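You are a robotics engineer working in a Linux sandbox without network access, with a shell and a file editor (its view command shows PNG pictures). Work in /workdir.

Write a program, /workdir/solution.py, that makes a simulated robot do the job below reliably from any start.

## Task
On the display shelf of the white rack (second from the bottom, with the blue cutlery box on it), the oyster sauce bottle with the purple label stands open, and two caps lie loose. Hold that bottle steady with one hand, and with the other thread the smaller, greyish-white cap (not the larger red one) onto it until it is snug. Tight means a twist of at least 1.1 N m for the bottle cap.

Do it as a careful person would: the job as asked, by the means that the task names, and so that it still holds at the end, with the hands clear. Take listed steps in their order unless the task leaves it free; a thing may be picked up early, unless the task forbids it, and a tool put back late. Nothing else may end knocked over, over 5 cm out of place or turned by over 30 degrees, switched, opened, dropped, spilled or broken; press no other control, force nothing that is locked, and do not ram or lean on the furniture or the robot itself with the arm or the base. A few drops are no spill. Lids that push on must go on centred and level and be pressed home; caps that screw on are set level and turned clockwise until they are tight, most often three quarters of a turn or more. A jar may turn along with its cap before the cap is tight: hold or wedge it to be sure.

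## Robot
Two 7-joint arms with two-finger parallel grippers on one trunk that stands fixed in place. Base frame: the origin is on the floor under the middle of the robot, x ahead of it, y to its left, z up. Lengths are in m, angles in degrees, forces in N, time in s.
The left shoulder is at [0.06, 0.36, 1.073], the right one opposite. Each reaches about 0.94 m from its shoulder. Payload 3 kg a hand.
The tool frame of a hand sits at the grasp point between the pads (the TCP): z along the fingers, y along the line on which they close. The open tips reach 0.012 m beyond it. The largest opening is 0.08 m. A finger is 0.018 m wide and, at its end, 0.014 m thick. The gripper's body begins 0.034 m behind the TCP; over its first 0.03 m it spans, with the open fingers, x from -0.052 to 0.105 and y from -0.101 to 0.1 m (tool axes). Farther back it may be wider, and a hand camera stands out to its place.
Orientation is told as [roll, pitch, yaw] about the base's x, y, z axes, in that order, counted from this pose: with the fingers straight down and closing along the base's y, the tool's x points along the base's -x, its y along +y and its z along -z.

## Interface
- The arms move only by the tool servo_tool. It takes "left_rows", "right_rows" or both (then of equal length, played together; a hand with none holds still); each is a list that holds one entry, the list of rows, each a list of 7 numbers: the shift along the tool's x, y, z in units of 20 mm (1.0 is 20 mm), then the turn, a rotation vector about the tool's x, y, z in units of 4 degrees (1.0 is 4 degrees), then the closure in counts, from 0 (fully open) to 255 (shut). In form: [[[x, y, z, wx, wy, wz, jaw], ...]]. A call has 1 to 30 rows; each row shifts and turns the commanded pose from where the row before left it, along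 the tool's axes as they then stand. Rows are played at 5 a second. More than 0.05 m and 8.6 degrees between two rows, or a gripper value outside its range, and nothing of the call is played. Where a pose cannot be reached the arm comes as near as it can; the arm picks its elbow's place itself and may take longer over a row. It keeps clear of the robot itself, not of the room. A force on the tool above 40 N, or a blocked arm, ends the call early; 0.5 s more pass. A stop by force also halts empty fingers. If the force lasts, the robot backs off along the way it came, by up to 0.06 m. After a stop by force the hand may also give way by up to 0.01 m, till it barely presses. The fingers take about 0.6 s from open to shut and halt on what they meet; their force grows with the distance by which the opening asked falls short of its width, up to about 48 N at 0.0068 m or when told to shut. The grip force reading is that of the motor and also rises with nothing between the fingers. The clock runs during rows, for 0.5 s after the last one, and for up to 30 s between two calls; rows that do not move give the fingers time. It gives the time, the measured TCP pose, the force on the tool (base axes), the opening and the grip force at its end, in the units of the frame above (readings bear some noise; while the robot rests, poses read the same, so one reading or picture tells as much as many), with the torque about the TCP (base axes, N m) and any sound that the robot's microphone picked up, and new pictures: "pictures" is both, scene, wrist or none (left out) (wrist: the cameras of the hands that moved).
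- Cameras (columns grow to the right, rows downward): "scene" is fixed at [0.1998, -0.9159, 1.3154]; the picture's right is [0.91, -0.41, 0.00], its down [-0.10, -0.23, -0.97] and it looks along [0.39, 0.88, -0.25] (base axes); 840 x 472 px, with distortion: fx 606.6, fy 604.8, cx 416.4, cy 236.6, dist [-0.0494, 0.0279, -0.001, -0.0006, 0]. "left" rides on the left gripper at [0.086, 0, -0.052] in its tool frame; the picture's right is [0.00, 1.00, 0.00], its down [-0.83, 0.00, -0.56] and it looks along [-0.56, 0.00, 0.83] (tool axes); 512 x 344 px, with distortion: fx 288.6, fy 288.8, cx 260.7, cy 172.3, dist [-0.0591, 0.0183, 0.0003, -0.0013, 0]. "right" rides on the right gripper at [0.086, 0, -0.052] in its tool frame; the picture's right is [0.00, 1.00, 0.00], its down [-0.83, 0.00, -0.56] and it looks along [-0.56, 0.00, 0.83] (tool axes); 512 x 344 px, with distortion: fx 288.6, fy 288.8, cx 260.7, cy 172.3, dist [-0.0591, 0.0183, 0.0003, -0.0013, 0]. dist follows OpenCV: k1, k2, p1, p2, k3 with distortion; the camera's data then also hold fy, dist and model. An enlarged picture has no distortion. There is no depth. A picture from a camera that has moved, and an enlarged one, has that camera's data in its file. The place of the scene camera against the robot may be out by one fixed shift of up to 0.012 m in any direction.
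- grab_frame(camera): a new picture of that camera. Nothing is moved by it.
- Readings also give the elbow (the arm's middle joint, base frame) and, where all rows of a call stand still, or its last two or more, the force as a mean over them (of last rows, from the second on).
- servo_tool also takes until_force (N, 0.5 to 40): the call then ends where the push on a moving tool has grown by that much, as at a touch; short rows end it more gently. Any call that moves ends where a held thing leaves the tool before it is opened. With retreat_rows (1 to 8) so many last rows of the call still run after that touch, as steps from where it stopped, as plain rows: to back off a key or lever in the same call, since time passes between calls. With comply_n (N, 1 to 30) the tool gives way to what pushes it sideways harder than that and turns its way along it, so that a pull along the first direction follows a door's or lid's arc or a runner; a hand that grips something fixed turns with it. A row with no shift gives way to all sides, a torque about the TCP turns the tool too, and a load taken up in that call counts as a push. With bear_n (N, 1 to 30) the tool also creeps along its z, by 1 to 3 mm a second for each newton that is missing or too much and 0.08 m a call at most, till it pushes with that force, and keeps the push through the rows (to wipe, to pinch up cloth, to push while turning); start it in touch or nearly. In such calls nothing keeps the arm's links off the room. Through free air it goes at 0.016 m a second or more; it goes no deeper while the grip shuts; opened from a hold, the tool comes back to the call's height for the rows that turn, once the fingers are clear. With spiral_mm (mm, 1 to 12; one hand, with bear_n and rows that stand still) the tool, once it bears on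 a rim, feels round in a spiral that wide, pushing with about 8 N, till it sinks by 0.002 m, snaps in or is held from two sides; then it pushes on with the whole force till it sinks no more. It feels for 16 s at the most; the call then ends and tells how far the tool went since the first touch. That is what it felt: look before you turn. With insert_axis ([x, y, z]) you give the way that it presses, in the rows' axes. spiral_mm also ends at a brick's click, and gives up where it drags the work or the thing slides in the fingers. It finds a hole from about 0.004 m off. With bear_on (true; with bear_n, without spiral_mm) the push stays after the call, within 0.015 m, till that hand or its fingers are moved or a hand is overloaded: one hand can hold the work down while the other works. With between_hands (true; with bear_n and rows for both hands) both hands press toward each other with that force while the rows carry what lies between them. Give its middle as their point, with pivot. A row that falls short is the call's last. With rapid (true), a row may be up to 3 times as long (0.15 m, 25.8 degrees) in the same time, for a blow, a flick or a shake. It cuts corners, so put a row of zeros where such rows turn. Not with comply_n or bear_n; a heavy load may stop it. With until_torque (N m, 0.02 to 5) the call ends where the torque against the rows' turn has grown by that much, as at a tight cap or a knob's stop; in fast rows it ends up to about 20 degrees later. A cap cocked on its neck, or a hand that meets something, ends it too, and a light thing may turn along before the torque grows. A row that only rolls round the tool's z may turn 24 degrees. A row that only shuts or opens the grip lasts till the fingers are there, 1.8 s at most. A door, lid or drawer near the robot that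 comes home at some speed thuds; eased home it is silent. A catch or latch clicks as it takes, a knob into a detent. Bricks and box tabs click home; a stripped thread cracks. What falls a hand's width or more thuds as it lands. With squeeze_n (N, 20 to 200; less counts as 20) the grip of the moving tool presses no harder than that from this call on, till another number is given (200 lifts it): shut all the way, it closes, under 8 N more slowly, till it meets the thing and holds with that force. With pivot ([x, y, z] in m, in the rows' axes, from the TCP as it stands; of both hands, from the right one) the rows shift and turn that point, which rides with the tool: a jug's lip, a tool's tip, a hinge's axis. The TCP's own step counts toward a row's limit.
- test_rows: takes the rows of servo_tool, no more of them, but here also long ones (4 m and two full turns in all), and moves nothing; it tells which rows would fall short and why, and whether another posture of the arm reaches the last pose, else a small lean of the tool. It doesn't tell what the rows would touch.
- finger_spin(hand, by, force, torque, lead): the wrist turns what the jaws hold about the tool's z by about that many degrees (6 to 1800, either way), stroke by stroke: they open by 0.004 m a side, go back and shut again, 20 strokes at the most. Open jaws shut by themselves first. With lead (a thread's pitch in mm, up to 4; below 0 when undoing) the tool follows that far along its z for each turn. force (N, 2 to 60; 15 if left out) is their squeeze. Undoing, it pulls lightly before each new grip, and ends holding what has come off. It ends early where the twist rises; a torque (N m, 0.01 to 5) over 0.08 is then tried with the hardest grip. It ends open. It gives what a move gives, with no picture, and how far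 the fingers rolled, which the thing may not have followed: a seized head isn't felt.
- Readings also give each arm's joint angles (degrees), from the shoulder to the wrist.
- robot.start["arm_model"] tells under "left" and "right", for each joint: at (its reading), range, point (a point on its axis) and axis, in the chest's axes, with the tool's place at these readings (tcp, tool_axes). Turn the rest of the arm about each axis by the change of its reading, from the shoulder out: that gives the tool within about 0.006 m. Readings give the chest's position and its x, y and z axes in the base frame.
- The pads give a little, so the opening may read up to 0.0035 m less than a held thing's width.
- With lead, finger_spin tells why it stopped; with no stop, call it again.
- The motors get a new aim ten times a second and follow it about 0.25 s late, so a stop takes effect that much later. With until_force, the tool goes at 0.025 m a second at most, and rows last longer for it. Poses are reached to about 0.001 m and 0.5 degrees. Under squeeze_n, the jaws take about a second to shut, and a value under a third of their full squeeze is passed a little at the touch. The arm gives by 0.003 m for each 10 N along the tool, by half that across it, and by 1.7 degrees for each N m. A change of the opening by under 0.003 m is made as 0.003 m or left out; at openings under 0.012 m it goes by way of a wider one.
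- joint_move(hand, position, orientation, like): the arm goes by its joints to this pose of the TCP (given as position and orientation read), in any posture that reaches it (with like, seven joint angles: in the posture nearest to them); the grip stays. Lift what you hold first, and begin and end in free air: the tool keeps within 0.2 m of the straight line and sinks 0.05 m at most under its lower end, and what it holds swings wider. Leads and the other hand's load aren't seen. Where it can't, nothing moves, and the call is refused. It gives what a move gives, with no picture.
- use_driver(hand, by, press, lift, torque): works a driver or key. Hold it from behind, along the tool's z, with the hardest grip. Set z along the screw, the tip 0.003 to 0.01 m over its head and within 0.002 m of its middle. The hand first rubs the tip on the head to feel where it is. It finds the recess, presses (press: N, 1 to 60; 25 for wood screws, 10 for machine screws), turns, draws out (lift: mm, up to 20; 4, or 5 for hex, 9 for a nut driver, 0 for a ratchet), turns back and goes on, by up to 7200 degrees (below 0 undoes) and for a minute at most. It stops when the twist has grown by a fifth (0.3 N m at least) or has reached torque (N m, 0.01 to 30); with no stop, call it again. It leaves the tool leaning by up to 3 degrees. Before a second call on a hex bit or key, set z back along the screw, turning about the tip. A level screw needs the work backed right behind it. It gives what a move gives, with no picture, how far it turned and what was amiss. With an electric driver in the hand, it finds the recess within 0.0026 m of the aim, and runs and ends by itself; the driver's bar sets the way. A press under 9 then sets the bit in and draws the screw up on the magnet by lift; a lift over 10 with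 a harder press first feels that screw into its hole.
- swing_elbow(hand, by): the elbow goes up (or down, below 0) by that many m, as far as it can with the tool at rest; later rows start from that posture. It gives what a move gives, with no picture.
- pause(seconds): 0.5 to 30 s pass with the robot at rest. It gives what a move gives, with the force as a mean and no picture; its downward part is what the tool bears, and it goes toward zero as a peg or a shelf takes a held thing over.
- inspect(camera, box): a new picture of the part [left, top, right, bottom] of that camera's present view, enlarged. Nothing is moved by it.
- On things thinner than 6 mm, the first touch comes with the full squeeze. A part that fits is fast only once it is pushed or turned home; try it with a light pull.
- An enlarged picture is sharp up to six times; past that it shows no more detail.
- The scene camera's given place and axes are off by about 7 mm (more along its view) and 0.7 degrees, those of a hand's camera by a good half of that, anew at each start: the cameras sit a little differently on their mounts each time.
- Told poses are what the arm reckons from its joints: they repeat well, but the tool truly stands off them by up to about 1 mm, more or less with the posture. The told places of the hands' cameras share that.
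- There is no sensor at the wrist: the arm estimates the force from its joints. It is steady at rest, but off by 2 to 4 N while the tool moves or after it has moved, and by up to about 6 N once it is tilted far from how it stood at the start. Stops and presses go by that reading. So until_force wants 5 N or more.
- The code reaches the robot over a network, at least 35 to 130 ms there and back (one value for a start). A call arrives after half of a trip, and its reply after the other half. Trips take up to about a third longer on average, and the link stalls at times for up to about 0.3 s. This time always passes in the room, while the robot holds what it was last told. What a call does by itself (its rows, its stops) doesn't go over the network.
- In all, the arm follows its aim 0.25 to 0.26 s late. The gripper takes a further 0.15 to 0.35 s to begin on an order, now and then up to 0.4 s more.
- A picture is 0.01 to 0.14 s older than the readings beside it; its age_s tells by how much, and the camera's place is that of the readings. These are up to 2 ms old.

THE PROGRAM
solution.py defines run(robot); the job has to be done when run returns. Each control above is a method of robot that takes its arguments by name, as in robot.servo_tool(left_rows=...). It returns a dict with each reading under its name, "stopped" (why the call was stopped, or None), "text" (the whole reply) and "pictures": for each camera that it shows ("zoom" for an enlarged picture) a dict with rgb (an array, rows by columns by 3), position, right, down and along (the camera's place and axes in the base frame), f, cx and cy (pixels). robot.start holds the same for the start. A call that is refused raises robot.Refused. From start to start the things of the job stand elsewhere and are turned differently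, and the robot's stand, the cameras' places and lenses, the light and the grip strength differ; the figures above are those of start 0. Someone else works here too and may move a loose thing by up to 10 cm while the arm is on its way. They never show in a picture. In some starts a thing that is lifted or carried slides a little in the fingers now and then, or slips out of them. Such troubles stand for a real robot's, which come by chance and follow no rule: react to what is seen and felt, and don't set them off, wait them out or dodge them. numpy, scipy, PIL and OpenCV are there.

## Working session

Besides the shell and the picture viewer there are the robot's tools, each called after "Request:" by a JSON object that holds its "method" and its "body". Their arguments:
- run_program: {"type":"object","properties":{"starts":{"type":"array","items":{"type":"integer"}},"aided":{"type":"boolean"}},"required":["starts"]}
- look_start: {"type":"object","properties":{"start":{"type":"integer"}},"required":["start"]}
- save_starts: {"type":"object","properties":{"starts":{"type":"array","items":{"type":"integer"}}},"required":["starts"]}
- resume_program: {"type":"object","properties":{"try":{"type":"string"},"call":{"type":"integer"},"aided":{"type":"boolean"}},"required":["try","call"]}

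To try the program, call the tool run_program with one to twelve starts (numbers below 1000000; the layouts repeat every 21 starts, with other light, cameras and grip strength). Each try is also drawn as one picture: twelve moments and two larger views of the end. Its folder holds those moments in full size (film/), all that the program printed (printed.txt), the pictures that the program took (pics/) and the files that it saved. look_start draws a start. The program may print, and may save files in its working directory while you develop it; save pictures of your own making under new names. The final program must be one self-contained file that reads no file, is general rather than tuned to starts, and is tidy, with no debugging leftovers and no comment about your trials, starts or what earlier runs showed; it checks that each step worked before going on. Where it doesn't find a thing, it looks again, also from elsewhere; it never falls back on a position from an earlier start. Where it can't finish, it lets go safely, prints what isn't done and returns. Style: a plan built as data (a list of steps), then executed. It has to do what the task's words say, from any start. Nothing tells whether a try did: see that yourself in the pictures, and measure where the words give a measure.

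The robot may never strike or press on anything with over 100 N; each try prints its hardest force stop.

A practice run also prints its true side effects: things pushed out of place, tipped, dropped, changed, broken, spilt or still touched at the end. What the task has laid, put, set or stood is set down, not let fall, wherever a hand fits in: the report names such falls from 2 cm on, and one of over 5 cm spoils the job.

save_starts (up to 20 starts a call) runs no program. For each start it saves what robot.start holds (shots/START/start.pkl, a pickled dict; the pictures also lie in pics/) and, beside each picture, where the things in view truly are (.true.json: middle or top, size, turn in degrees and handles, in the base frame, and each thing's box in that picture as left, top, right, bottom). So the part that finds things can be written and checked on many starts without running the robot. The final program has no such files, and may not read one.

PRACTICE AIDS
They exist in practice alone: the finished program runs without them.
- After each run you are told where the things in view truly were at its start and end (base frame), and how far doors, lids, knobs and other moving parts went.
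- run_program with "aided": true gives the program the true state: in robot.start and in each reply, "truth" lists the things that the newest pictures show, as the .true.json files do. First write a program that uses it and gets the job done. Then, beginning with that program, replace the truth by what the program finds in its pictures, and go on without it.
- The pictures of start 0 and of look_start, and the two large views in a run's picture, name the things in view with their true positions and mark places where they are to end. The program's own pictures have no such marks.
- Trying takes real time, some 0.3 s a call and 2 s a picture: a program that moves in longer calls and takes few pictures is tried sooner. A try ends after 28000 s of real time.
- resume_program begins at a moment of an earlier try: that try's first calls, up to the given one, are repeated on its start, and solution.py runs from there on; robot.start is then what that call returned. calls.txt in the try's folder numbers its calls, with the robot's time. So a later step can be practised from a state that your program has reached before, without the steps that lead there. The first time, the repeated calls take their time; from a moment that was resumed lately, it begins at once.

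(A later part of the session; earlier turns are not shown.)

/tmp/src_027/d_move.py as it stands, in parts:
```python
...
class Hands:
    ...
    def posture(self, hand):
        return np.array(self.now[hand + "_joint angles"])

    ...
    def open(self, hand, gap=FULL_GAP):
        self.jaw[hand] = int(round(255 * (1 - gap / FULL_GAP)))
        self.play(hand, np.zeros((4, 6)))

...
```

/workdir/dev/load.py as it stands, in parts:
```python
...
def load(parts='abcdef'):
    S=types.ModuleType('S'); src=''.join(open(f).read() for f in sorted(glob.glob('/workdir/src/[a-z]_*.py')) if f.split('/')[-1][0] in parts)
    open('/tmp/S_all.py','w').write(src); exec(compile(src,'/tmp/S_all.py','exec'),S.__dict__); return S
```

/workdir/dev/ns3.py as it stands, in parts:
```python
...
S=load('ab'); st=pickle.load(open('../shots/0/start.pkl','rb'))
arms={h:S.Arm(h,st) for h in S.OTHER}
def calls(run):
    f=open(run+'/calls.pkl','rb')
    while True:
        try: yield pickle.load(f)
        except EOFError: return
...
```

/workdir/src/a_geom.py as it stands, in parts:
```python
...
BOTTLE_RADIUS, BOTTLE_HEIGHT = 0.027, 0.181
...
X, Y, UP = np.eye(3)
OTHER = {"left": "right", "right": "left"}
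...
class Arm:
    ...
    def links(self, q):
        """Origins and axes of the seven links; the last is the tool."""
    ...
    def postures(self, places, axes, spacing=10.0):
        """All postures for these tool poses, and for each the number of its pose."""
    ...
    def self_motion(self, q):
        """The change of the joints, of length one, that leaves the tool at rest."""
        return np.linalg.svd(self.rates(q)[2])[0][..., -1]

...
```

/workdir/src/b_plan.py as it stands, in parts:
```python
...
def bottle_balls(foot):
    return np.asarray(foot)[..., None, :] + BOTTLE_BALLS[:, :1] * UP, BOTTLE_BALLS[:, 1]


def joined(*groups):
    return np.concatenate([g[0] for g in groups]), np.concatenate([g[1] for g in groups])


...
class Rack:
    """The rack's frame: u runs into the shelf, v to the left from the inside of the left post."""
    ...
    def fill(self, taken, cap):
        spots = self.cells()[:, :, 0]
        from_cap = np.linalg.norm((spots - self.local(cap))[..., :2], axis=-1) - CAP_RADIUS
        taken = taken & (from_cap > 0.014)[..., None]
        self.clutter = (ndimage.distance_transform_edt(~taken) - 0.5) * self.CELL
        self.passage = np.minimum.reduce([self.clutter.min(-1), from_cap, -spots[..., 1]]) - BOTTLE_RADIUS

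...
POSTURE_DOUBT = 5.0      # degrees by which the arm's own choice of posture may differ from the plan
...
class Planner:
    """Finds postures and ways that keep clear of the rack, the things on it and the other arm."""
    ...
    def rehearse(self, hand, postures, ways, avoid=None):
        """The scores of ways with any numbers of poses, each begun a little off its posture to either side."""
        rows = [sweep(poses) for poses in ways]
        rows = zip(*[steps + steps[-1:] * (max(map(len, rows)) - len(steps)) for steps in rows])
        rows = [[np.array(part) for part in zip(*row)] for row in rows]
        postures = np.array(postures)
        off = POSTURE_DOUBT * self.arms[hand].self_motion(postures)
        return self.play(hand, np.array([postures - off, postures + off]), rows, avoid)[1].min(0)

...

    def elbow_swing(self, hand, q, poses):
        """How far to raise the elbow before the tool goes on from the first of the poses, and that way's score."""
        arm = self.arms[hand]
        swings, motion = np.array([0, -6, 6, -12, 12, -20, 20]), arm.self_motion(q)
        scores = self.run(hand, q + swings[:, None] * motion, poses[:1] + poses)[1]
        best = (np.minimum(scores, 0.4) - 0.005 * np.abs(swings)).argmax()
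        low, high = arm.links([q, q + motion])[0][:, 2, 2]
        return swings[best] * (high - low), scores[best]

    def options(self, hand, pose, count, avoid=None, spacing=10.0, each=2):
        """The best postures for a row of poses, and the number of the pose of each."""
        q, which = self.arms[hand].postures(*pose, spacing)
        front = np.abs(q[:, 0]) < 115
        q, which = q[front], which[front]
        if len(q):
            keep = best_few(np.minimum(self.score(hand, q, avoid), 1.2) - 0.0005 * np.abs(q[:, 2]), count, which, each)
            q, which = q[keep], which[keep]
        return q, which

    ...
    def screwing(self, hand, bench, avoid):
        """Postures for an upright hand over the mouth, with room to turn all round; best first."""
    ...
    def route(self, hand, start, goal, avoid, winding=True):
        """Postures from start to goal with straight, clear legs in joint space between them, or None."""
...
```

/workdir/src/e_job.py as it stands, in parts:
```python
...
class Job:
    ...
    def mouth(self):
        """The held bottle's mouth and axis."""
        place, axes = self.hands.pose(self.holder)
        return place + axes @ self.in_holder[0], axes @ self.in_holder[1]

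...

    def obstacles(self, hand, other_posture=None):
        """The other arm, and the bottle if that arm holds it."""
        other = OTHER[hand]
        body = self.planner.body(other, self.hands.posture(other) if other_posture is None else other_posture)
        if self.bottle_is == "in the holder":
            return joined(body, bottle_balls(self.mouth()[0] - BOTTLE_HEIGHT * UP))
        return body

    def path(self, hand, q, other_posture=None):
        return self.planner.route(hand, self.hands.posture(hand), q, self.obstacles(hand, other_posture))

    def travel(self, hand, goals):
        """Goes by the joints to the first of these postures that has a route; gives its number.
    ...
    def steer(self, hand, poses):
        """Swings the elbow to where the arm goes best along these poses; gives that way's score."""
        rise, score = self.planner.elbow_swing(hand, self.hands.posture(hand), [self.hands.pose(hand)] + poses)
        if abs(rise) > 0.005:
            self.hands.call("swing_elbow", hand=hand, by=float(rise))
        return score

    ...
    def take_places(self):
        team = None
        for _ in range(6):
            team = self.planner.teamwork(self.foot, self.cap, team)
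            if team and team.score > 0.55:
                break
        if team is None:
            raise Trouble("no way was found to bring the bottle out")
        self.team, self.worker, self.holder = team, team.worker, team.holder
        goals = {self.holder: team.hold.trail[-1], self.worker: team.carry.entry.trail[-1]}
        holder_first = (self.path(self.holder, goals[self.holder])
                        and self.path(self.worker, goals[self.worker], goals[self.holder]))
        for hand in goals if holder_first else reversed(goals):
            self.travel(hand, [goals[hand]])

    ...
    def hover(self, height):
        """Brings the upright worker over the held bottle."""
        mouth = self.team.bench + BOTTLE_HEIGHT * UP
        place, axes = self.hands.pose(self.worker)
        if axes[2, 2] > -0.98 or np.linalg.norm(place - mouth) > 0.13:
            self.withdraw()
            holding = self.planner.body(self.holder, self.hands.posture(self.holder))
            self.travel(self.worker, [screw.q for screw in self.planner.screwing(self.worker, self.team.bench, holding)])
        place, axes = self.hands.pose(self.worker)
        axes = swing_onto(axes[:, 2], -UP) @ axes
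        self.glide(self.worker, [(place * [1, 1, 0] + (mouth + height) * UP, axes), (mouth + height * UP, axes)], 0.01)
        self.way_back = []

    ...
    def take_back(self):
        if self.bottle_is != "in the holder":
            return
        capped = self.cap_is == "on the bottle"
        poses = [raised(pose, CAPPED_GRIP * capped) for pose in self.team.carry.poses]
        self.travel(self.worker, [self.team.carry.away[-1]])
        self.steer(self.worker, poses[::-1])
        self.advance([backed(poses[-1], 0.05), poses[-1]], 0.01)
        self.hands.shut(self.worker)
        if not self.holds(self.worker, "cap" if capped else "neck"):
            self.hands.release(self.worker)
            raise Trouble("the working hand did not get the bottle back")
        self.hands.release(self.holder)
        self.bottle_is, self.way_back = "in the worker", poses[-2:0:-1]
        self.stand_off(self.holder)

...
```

```bash
cd /workdir; python3 - <<'E'
p='/workdir/src/b_plan.py'; s=open(p).read()
def rep(a,b):
    global s
    assert s.count(a)==1,(s.count(a),a)
    s=s.replace(a,b)
def between(a,b,new):
    global s
    i=s.index(a); j=s.index(b,i); s=s[:i]+new+s[j:]
between('    def elbow_swing(','    def options(','''    def elbow_swing(self, hand, q, poses, avoid):
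        """How far to raise the elbow before the tool goes on from the first of the poses, and that way's score."""
        arm = self.arms[hand]
        swings, motion = np.array([0, -6, 6, -12, 12, -20, 20]), arm.self_motion(q)
        rise = np.diff(arm.links([q, q + motion])[0][:, 2, 2])[0]
        swings = swings[(swings == 0) | (np.abs(swings * rise) > 0.005)]
        scores = self.run(hand, q + swings[:, None] * motion, poses[:1] + poses, avoid)[1]
        best = (np.minimum(scores, 0.4) - 0.005 * np.abs(swings)).argmax()
        return swings[best] * rise, scores[best]

''')
rep('''        """The scores of ways with any numbers of poses, each begun a little off its posture to either side."""
''','''        """The scores of ways with any numbers of poses, each begun a little off its posture to either side.

        With the upper arm upright, the first and third joints stand in for each other and may be far off.
        """
''')
rep('''        off = POSTURE_DOUBT * self.arms[hand].self_motion(postures)
''','''        off = np.interp(np.abs(postures[:, 1:2]), (2, 6), (40, POSTURE_DOUBT)) * self.arms[hand].self_motion(postures)
''')
open(p,'w').write(s)
p='/workdir/src/e_job.py'; s=open(p).read()
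rep('''        rise, score = self.planner.elbow_swing(hand, self.hands.posture(hand), [self.hands.pose(hand)] + poses)
        if abs(rise) > 0.005:
''','''        poses = [self.hands.pose(hand)] + poses
        rise, score = self.planner.elbow_swing(hand, self.hands.posture(hand), poses, self.body(OTHER[hand]))
        if rise:
''')
rep('''    def obstacles(self, hand, other_posture=None):
        """The other arm, and the bottle if that arm holds it."""
        other = OTHER[hand]
        body = self.planner.body(other, self.hands.posture(other) if other_posture is None else other_posture)
        if self.bottle_is == "in the holder":
            return joined(body, bottle_balls(self.mouth()[0] - BOTTLE_HEIGHT * UP))
        return body

    def path(self, hand, q, other_posture=None):
        return self.planner.route(hand, self.hands.posture(hand), q, self.obstacles(hand, other_posture))
''','''    def body(self, hand):
        return self.planner.body(hand, self.hands.posture(hand))

    def obstacles(self, hand):
        """The other arm, and the bottle if that arm holds it."""
        if self.bottle_is == "in the holder":
            return joined(self.body(OTHER[hand]), bottle_balls(self.mouth()[0] - BOTTLE_HEIGHT * UP))
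        return self.body(OTHER[hand])

    def path(self, hand, q, avoid=None):
        return self.planner.route(hand, self.hands.posture(hand), q, avoid or self.obstacles(hand))
''')
rep("self.path(self.worker, goals[self.worker], goals[self.holder]))","self.path(self.worker, goals[self.worker], self.planner.body(self.holder, goals[self.holder])))")
rep('''            holding = self.planner.body(self.holder, self.hands.posture(self.holder))
            self.travel(self.worker, [screw.q for screw in self.planner.screwing(self.worker, self.team.bench, holding)])
''','''            screws = self.planner.screwing(self.worker, self.team.bench, self.body(self.holder))
            self.travel(self.worker, [screw.q for screw in screws])
''')
rep('''        self.steer(self.worker, poses[::-1])
''','')
open(p,'w').write(s)
E
cd dev; cat > t28.py <<'E'
import sys,pickle,numpy as np,types
from ns3 import calls,S,arms
np.set_printoptions(suppress=True,linewidth=220,precision=2)
run='../runs/029_start81/'; d=pickle.load(open(run+'survey1.pkl','rb')); T=pickle.load(open(run+'team1.pkl','rb'))
rack=S.Rack(d['yaw'],0,0); rack.origin=d['origin']; rack.fill(np.unpackbits(d['taken'])[:np.prod(rack.GRID_SHAPE)].reshape(rack.GRID_SHAPE)>0,d['cap']); P=S.Planner(arms,rack)
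C={c[0]:c for c in calls(run)}; arm=arms['right']
print('plan entry start',T.carry.entry.trail[-1].round(),'grip',T.carry.entry.trail[0].round(),T.carry.trail[0].round(),'foot',d['foot'])
for n in (74,78,82,87,93,98,100): print(n,C[n][4]['right'][0].round())
q,pose=C[100][4]['right']; sh=np.array([.8715,-.0793,.8])-d['foot']; print(sh*1000)
poses=[pose]+[(p+sh,r) for p,r in T.carry.poses[2:-1]]+T.carry.poses[-1:]
tr,sc=P.run('right',q,poses); print(sc); s=P.score('right',tr)
for k in range(0,len(tr),3): print(k,tr[k].round(),'%.2f'%s[k],T.carry.trail[min(k,len(T.carry.trail)-1)].round())
E
python3 t28.py
```

```text
plan entry start [   4.   54.   62.  112.  -50.   -5. -190.] grip [  82.   69.  -68.  101.   26.    8. -132.] [  64.   73.  -64.   79.   24.   13. -133.] foot [ 0.86 -0.08  0.8 ]
74 [   4.   54.   62.  112.  -55.   -5. -186.]
78 [  55.   46.    2.   89.  -24.  -16. -163.]
82 [  84.   76.  -63.   63.   20.   20. -129.]
87 [  89.   69.  -67.   93.   23.   11. -130.]
93 [  82.   69.  -68.  100.   27.    8. -132.]
98 [  62.   74.  -64.   76.   22.   14. -131.]
100 [  62.   73.  -64.   76.   24.   15. -133.]
[8.11 3.   0.  ]
-0.9112982707040277
0 [  62.   73.  -64.   76.   24.   15. -133.] 0.60 [  64.   73.  -64.   79.   24.   13. -133.]
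3 [  71.   70.  -66.   87.   25.   12. -133.] 0.60 [  70.   70.  -65.   87.   24.   12. -134.]
6 [  64.   77.  -68.   69.   23.   23. -127.] 0.60 [  70.   72.  -67.   84.   24.   15. -131.]
9 [  49.   82.  -62.   39.   11.   38. -117.] 0.54 [  66.   76.  -68.   72.   23.   21. -128.]
12 [  51.   81.  -61.   39.   12.   32. -121.] 0.56 [  59.   80.  -69.   58.   22.   29. -123.]
15 [  54.   80.  -57.   42.   13.   26. -128.] 0.60 [  53.   83.  -69.   43.   21.   35. -121.]
18 [  64.   75.  -58.   58.   13.   19. -129.] 0.60 [  56.   81.  -66.   48.   21.   29. -125.]
21 [  75.   71.  -61.   71.   13.   17. -126.] 0.60 [  58.   80.  -64.   49.   22.   25. -130.]
24 [  85.   70.  -65.   81.   14.   17. -122.] 0.60 [  59.   79.  -61.   49.   23.   21. -135.]
27 [  85.   71.  -63.   75.   13.   18. -123.] 0.63 [  70.   76.  -62.   64.   23.   18. -134.]
30 [  83.   73.  -61.   67.   12.   19. -125.] 0.78 [  78.   74.  -65.   73.   24.   17. -132.]
33 [  83.   71.  -56.   66.   12.   14. -130.] 1.06 [  86.   73.  -67.   81.   24.   17. -130.]
36 [  84.   60.  -45.   80.    9.   -2. -144.] 1.47 [  88.   73.  -67.   80.   23.   17. -129.]
39 [  75.   49.  -28.   90.   -0.  -13. -156.] 1.39 [  88.   74.  -66.   75.   23.   18. -130.]
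42 [  64.   46.  -11.   91.  -13.  -17. -160.] 1.11 [  86.   75.  -65.   68.   22.   19. -130.]
45 [  52.   48.    7.   87.  -26.  -15. -164.] 1.28 [  87.   74.  -61.   68.   22.   15. -135.]
48 [  38.   51.   27.   88.  -39.  -12. -171.] 1.54 [  88.   64.  -50.   79.   22.    2. -149.]
51 [  21.   50.   45.  100.  -49.  -11. -176.] 1.54 [  82.   53.  -36.   88.   16.   -9. -161.]
54 [   3.   55.   62.  111.  -57.   -4. -184.] 0.75 [  71.   45.  -19.   94.    5.  -17. -168.]
```

```bash
cd /workdir; ls; ls dev; wc -l src/*; cat src/a_geom.py
```

```text
dev
pics
runs
shots
solution.py
src
start0
S_follow.py
cmpq.py
draw.py
exp1.py
exp10.py
exp2.py
exp3.py
exp4.py
exp5.py
exp6.py
exp7.py
exp8.py
exp9.py
exp_common.py
heights.py
held.py
held2.py
held3.py
held4.py
hops.py
kin.py
known.py
layouts.json
lg.sh
load.py
m.png
m.py
mk.sh
mkds.py
mont.py
mont2.py
moved.py
ns.py
ns2.py
ns3.py
ns4.py
ns5.py
ns6.py
ns7.py
ns8.py
ns9.py
ortho.png
ortho.py
ortho_p.py
ov.py
ovb.py
pp.sh
racks.py
rp.py
scene_0.png
scene_12.png
scene_16.png
scene_20.png
scene_4.png
scene_8.png
sing.py
slide.py
sph.py
sv.py
t1.py
t10.py
t11.py
t12.py
t13.py
t14.py
t15.py
t16.py
t17.py
t18.py
t19.py
t2.py
t20.py
t21.py
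t22.py
t23.py
t24.py
t25.py
t26.py
t27.py
t28.py
t3.py
t4.py
t5.py
t6.py
t7.py
t8.py
t9.py
tclut.py
tdeep.py
tplan.py
trace.py
troute.py
tsee.py
tw.py
tw2.py
wrist_0.png
wrist_14.png
wrist_7.png
  237 src/a_geom.py
  488 src/b_plan.py
  341 src/c_see.py
   84 src/d_move.py
  538 src/e_job.py
 1688 total
"""Screws the small grey cap onto the open oyster sauce bottle on the display shelf.

The shelf above leaves no room for an upright hand over the bottle. So one hand (the
worker) brings the bottle out by its neck and gives it to the other (the holder), which
holds it steady while the worker fetches the cap and screws it on. Then the worker takes
the bottle back and stands it where it stood.
"""
from types import SimpleNamespace

import cv2
import numpy as np
from scipy import ndimage, optimize
from scipy.spatial.transform import Rotation

# ---------------------------------------------------------------- sizes (m)
SHELF_Z = 0.800          # top of the display shelf
BEAM_FOOT_Z = 0.750      # lower edge of its front beam
CEILING_Z = 1.186        # lower edge of the next shelf
BAY_WIDTH = 1.12         # between the front posts
BAY_DEPTH = 0.49
BOTTLE_RADIUS, BOTTLE_HEIGHT = 0.027, 0.181
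NECK_GRIP = 0.170        # heights on the bottle at which the hands take it
BODY_GRIP = 0.060
CAP_RADIUS, CAP_HEIGHT = 0.019, 0.014
PAD_AHEAD = 0.003        # the middle of the pads lies this far beyond the TCP
FULL_GAP = 0.08

X, Y, UP = np.eye(3)
OTHER = {"left": "right", "right": "left"}


class Trouble(Exception):
    """A step did not work and cannot be made good."""


# ---------------------------------------------------------------- poses
def turn(axis, degrees):
    """Rotation matrices about x, y or z (axis 0, 1 or 2) for an array of angles."""
    angle = np.radians(degrees)
    i, j = (axis + 1) % 3, (axis + 2) % 3
    out = np.zeros(np.shape(angle) + (3, 3))
    out[..., axis, axis] = 1
    out[..., i, i] = out[..., j, j] = np.cos(angle)
    out[..., j, i] = np.sin(angle)
    out[..., i, j] = -out[..., j, i]
    return out


def apply(rot, vec):
    return (rot @ np.asarray(vec, float)[..., None])[..., 0]


def transposed(rot):
    return np.swapaxes(rot, -1, -2)


def unit(vec):
    return vec / np.linalg.norm(vec, axis=-1, keepdims=True)


def wrap(degrees):
    return (degrees + 180) % 360 - 180


def rotvec(rot):
    return Rotation.from_matrix(rot.reshape(-1, 3, 3)).as_rotvec().reshape(rot.shape[:-1])


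def from_rotvec(vec):
    return Rotation.from_rotvec(vec.reshape(-1, 3)).as_matrix().reshape(vec.shape + (3,))


def heading_of(yaw):
    return turn(2, yaw)[..., 0]


def bearing(vec):
    return np.degrees(np.arctan2(vec[..., 1], vec[..., 0]))


def aimed(yaw, dip):
    """Tool axes with the fingers pointing along yaw and dip degrees down, camera on top."""
    return turn(2, yaw) @ turn(1, dip) @ np.array([[0.0, 0, 1], [0, -1, 0], [1, 0, 0]])


FINGERS_DOWN = np.diag([-1.0, 1, -1])


def axes_of(orientation):
    roll, pitch, yaw = orientation
    return turn(2, yaw) @ turn(1, pitch) @ turn(0, roll) @ FINGERS_DOWN


def orientation_of(axes):
    rot = axes @ FINGERS_DOWN
    yaw = bearing(rot[:, 0]) if np.hypot(rot[0, 0], rot[1, 0]) > 1e-6 else 0.0
    rest = turn(2, -yaw) @ rot
    roll, pitch = np.degrees([np.arctan2(-rest[1, 2], rest[1, 1]), np.arctan2(-rest[2, 0], rest[0, 0])])
    return [float(roll), float(pitch), float(yaw)]


def sweep(poses, step=0.02, swing=5.0):
    """Poses (place, axes) in small steps along straight legs; the first pose is left out."""
    out = []
    for (p0, r0), (p1, r1) in zip(poses, poses[1:]):
        spin = rotvec(transposed(r0) @ r1)
        size = max(np.linalg.norm(p1 - p0, axis=-1).max() / step,
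                   np.degrees(np.linalg.norm(spin, axis=-1).max()) / swing)
        count = max(1, int(np.ceil(size)))
        out += [(p0 + (p1 - p0) * t, r0 @ from_rotvec(spin * t)) for t in np.arange(1, count + 1) / count]
    return out


# ---------------------------------------------------------------- the arms
UPPER_ARM = np.array([0.0825, 0, 0.316])
FOREARM = np.array([-0.0825, 0, 0.384])
WRIST_OFFSET, HAND_LENGTH = 0.088, 0.207
STRAIGHT_ELBOW = np.degrees(np.arctan(0.0825 / 0.316) + np.arctan(0.0825 / 0.384))
LEVERS = np.array([1, 1, 1, 0.3, 0.3, 0.3])      # weighs the tool's turns against its shifts
SHUNNED = np.array([17.2] * 6 + [0])             # how far the servo tries to keep each joint from its stops

# Balls that cover the right arm, as link, x, y, z, radius. The left arm is its mirror image.
BALLS = np.array(
    [(1, 0, 0, 0, .07), (1, 0, .07, 0, .062), (1, 0, 0, .08, .062), (1, 0, 0, .16, .06),
     (2, -.0825, 0, -.09, .06), (2, -.04, .03, -.04, .06), (2, 0, .06, 0, .06),
     (3, 0, 0, 0, .058), (3, 0, -.06, 0, .06), (3, -.065, -.025, .04, .06), (3, -.0825, 0, .1, .06),
     (4, 0, 0, -.22, .06), (4, 0, .04, -.17, .05), (4, 0, .075, -.12, .038), (4, 0, .085, -.07, .042),
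     (4, 0, .08, 0, .054), (4, 0, .03, 0, .054),
     (5, 0, 0, 0, .056), (5, -.045, 0, -.01, .05), (5, -.088, 0, -.04, .052), (5, -.088, 0, .02, .048),
     (6, 0, 0, -.135, .048), (6, 0, -.066, -.125, .028), (6, 0, .065, -.115, .022),
     (6, .098, 0, -.069, .026), (6, .06, 0, -.09, .014), (6, -.036, 0, -.056, .021)]
    + [(6, 0, y, z, .026) for y in np.linspace(-.079, .079, 6) for z in (-.058, -.08)]
    + [(6, 0, y, z, .012) for z in (-.018, 0) for y in (-.05, .05)])
BALL_LINK, BALL_RADIUS = BALLS[:, 0].astype(int), BALLS[:, 4]
HAND_SLACK = np.where(BALL_LINK == 6, 0.008, 0.0)   # the hand's way is known better than the arm's
FRAME_SLACK = np.append(HAND_SLACK[:-2], [0.026] * 2)   # the fingertips come down to the shelf


class Arm:
    """Kinematics of one arm. Postures are arrays of seven joint readings in degrees."""

    def __init__(self, hand, start):
        model = start["arm_model"][hand]
        self.hand = hand
        self.mirror = 1 if hand == "right" else -1
        self.shoulder = np.array(start["chest position"]) + model["point"][0]
        self.low, self.high = np.array(model["range"]).T

    def links(self, q):
        """Origins and axes of the seven links; the last is the tool."""
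        q = np.asarray(q, float)
        rots = []
        for k in range(7):
            joint = turn(1, q[..., k]) if k % 2 else turn(2, self.mirror * q[..., k])
            rots.append(rots[-1] @ joint if rots else joint)
        elbow = self.shoulder + rots[2] @ UPPER_ARM
        wrist = elbow + rots[3] @ FOREARM
        tcp = wrist - WRIST_OFFSET * rots[5][..., 0] + HAND_LENGTH * rots[6][..., 2]
        shoulder = np.broadcast_to(self.shoulder, elbow.shape)
        return np.stack([shoulder, shoulder, elbow, elbow, wrist, wrist, tcp], -2), np.stack(rots, -3)

    def tool(self, q):
        origins, rots = self.links(q)
        return origins[..., 6, :], rots[..., 6, :, :]

    def balls(self, q):
        origins, rots = self.links(q)
        return origins[..., BALL_LINK, :] + apply(rots[..., BALL_LINK, :, :], BALLS[:, 1:4] * [1, self.mirror, 1])

    def postures(self, places, axes, spacing=10.0):
        """All postures for these tool poses, and for each the number of its pose."""
        last = np.arange(self.low[6] + 4, self.high[6], spacing)
        which = np.repeat(np.arange(len(places)), len(last))
        q7 = np.tile(last, len(places))
        r6 = axes[which] @ turn(2, -self.mirror * q7)
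        wrist = places[which] - HAND_LENGTH * r6[..., 2] + WRIST_OFFSET * r6[..., 0]
        back = apply(transposed(r6), self.shoulder - wrist)
        a, b = np.linalg.norm(UPPER_ARM), np.linalg.norm(FOREARM)
        found = []
        with np.errstate(invalid="ignore"):
            q4 = STRAIGHT_ELBOW + np.degrees(np.arccos(((back ** 2).sum(-1) - a * a - b * b) / (2 * a * b)))
            seen = -(turn(1, -q4) @ UPPER_ARM + FOREARM)
            spread = np.arccos(seen[:, 2] / np.hypot(back[:, 0], back[:, 2]))
            for wrist_side in (1, -1):
                q6 = wrap(np.degrees(np.arctan2(-back[:, 0], back[:, 2]) + wrist_side * spread) - 90) + 90
                q5 = wrap(np.where(seen[:, 0] < 0, 180, 0) - bearing(apply(turn(1, q6), back)))
                r3 = r6 @ turn(1, -q6) @ turn(2, -q5) @ turn(1, -q4)
                for side in (1, -1):
                    q1 = bearing(side * r3[:, :, 2])
                    q2 = side * np.degrees(np.arccos(r3[:, 2, 2]))
                    q3 = bearing(side * r3[:, 2, :] * [-1, 1, 1])
                    m = self.mirror
                    found.append(np.stack([m * q1, q2, m * q3, q4, m * q5, q6, q7], -1))
        q, which = np.concatenate(found), np.tile(which, 4)
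        good = ((q > self.low) & (q < self.high)).all(-1)
        return q[good], which[good]

    def rates(self, q):
        """The tool's pose, and how it shifts and turns with each joint."""
        origins, rots = self.links(q)
        tcp = origins[..., 6, :]
        pins = np.stack([rots[..., k, :, 1] if k % 2 else self.mirror * rots[..., k, :, 2] for k in range(7)], -2)
        levers = tcp[..., None, :] - origins[..., [0, 0, 0, 3, 4, 4, 6], :]
        return tcp, rots[..., 6, :, :], np.concatenate([np.cross(pins, levers), pins], -1)

    def self_motion(self, q):
        """The change of the joints, of length one, that leaves the tool at rest."""
        return np.linalg.svd(self.rates(q)[2])[0][..., -1]

    def follow(self, q, poses):
        """The postures that the servo goes through along these poses, and how sure that is (1 is sure).

        The servo moves the joints as little as it can, but swings the elbow to keep them off their stops.
        Near a singular posture it may take either of two branches.
        """
        q = np.array(q, float)
        trail, sure = [q], 9.0
        for place, axes in poses:
            q = np.clip(q, self.low + SHUNNED, self.high - SHUNNED)
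            for _ in range(3):
                tcp, now, rates = self.rates(q)
                error = np.concatenate([place - tcp, rotvec(axes @ transposed(now))], -1)
                square = transposed(rates) @ rates + 1e-5 * np.eye(6)
                q = q + np.clip(np.degrees(rates @ np.linalg.solve(square, error[..., None]))[..., 0], -30, 30)
            weakest = np.sqrt(np.linalg.eigvalsh(square * LEVERS * LEVERS[:, None])[..., 0])
            sure = np.minimum(sure, np.where(np.linalg.norm(error, axis=-1) < 0.002, weakest / 0.02 - 1, -1))
            trail.append(q)
        return np.stack(trail, -2), sure

    def leeway(self, q):
        """By how many degrees postures are clear of where the arm swings its elbow of itself."""
        return (np.minimum(q - self.low, self.high - q) - SHUNNED).min(-1)

    def ease(self, q):
        """How far postures are from joint stops and full stretch: 1 is ample, 0 is at the limit."""
        stops = np.minimum(q - self.low, self.high - q).min(-1)
        return np.minimum((stops - 3) / 12, (q[..., 3] - STRAIGHT_ELBOW) / 22)
```

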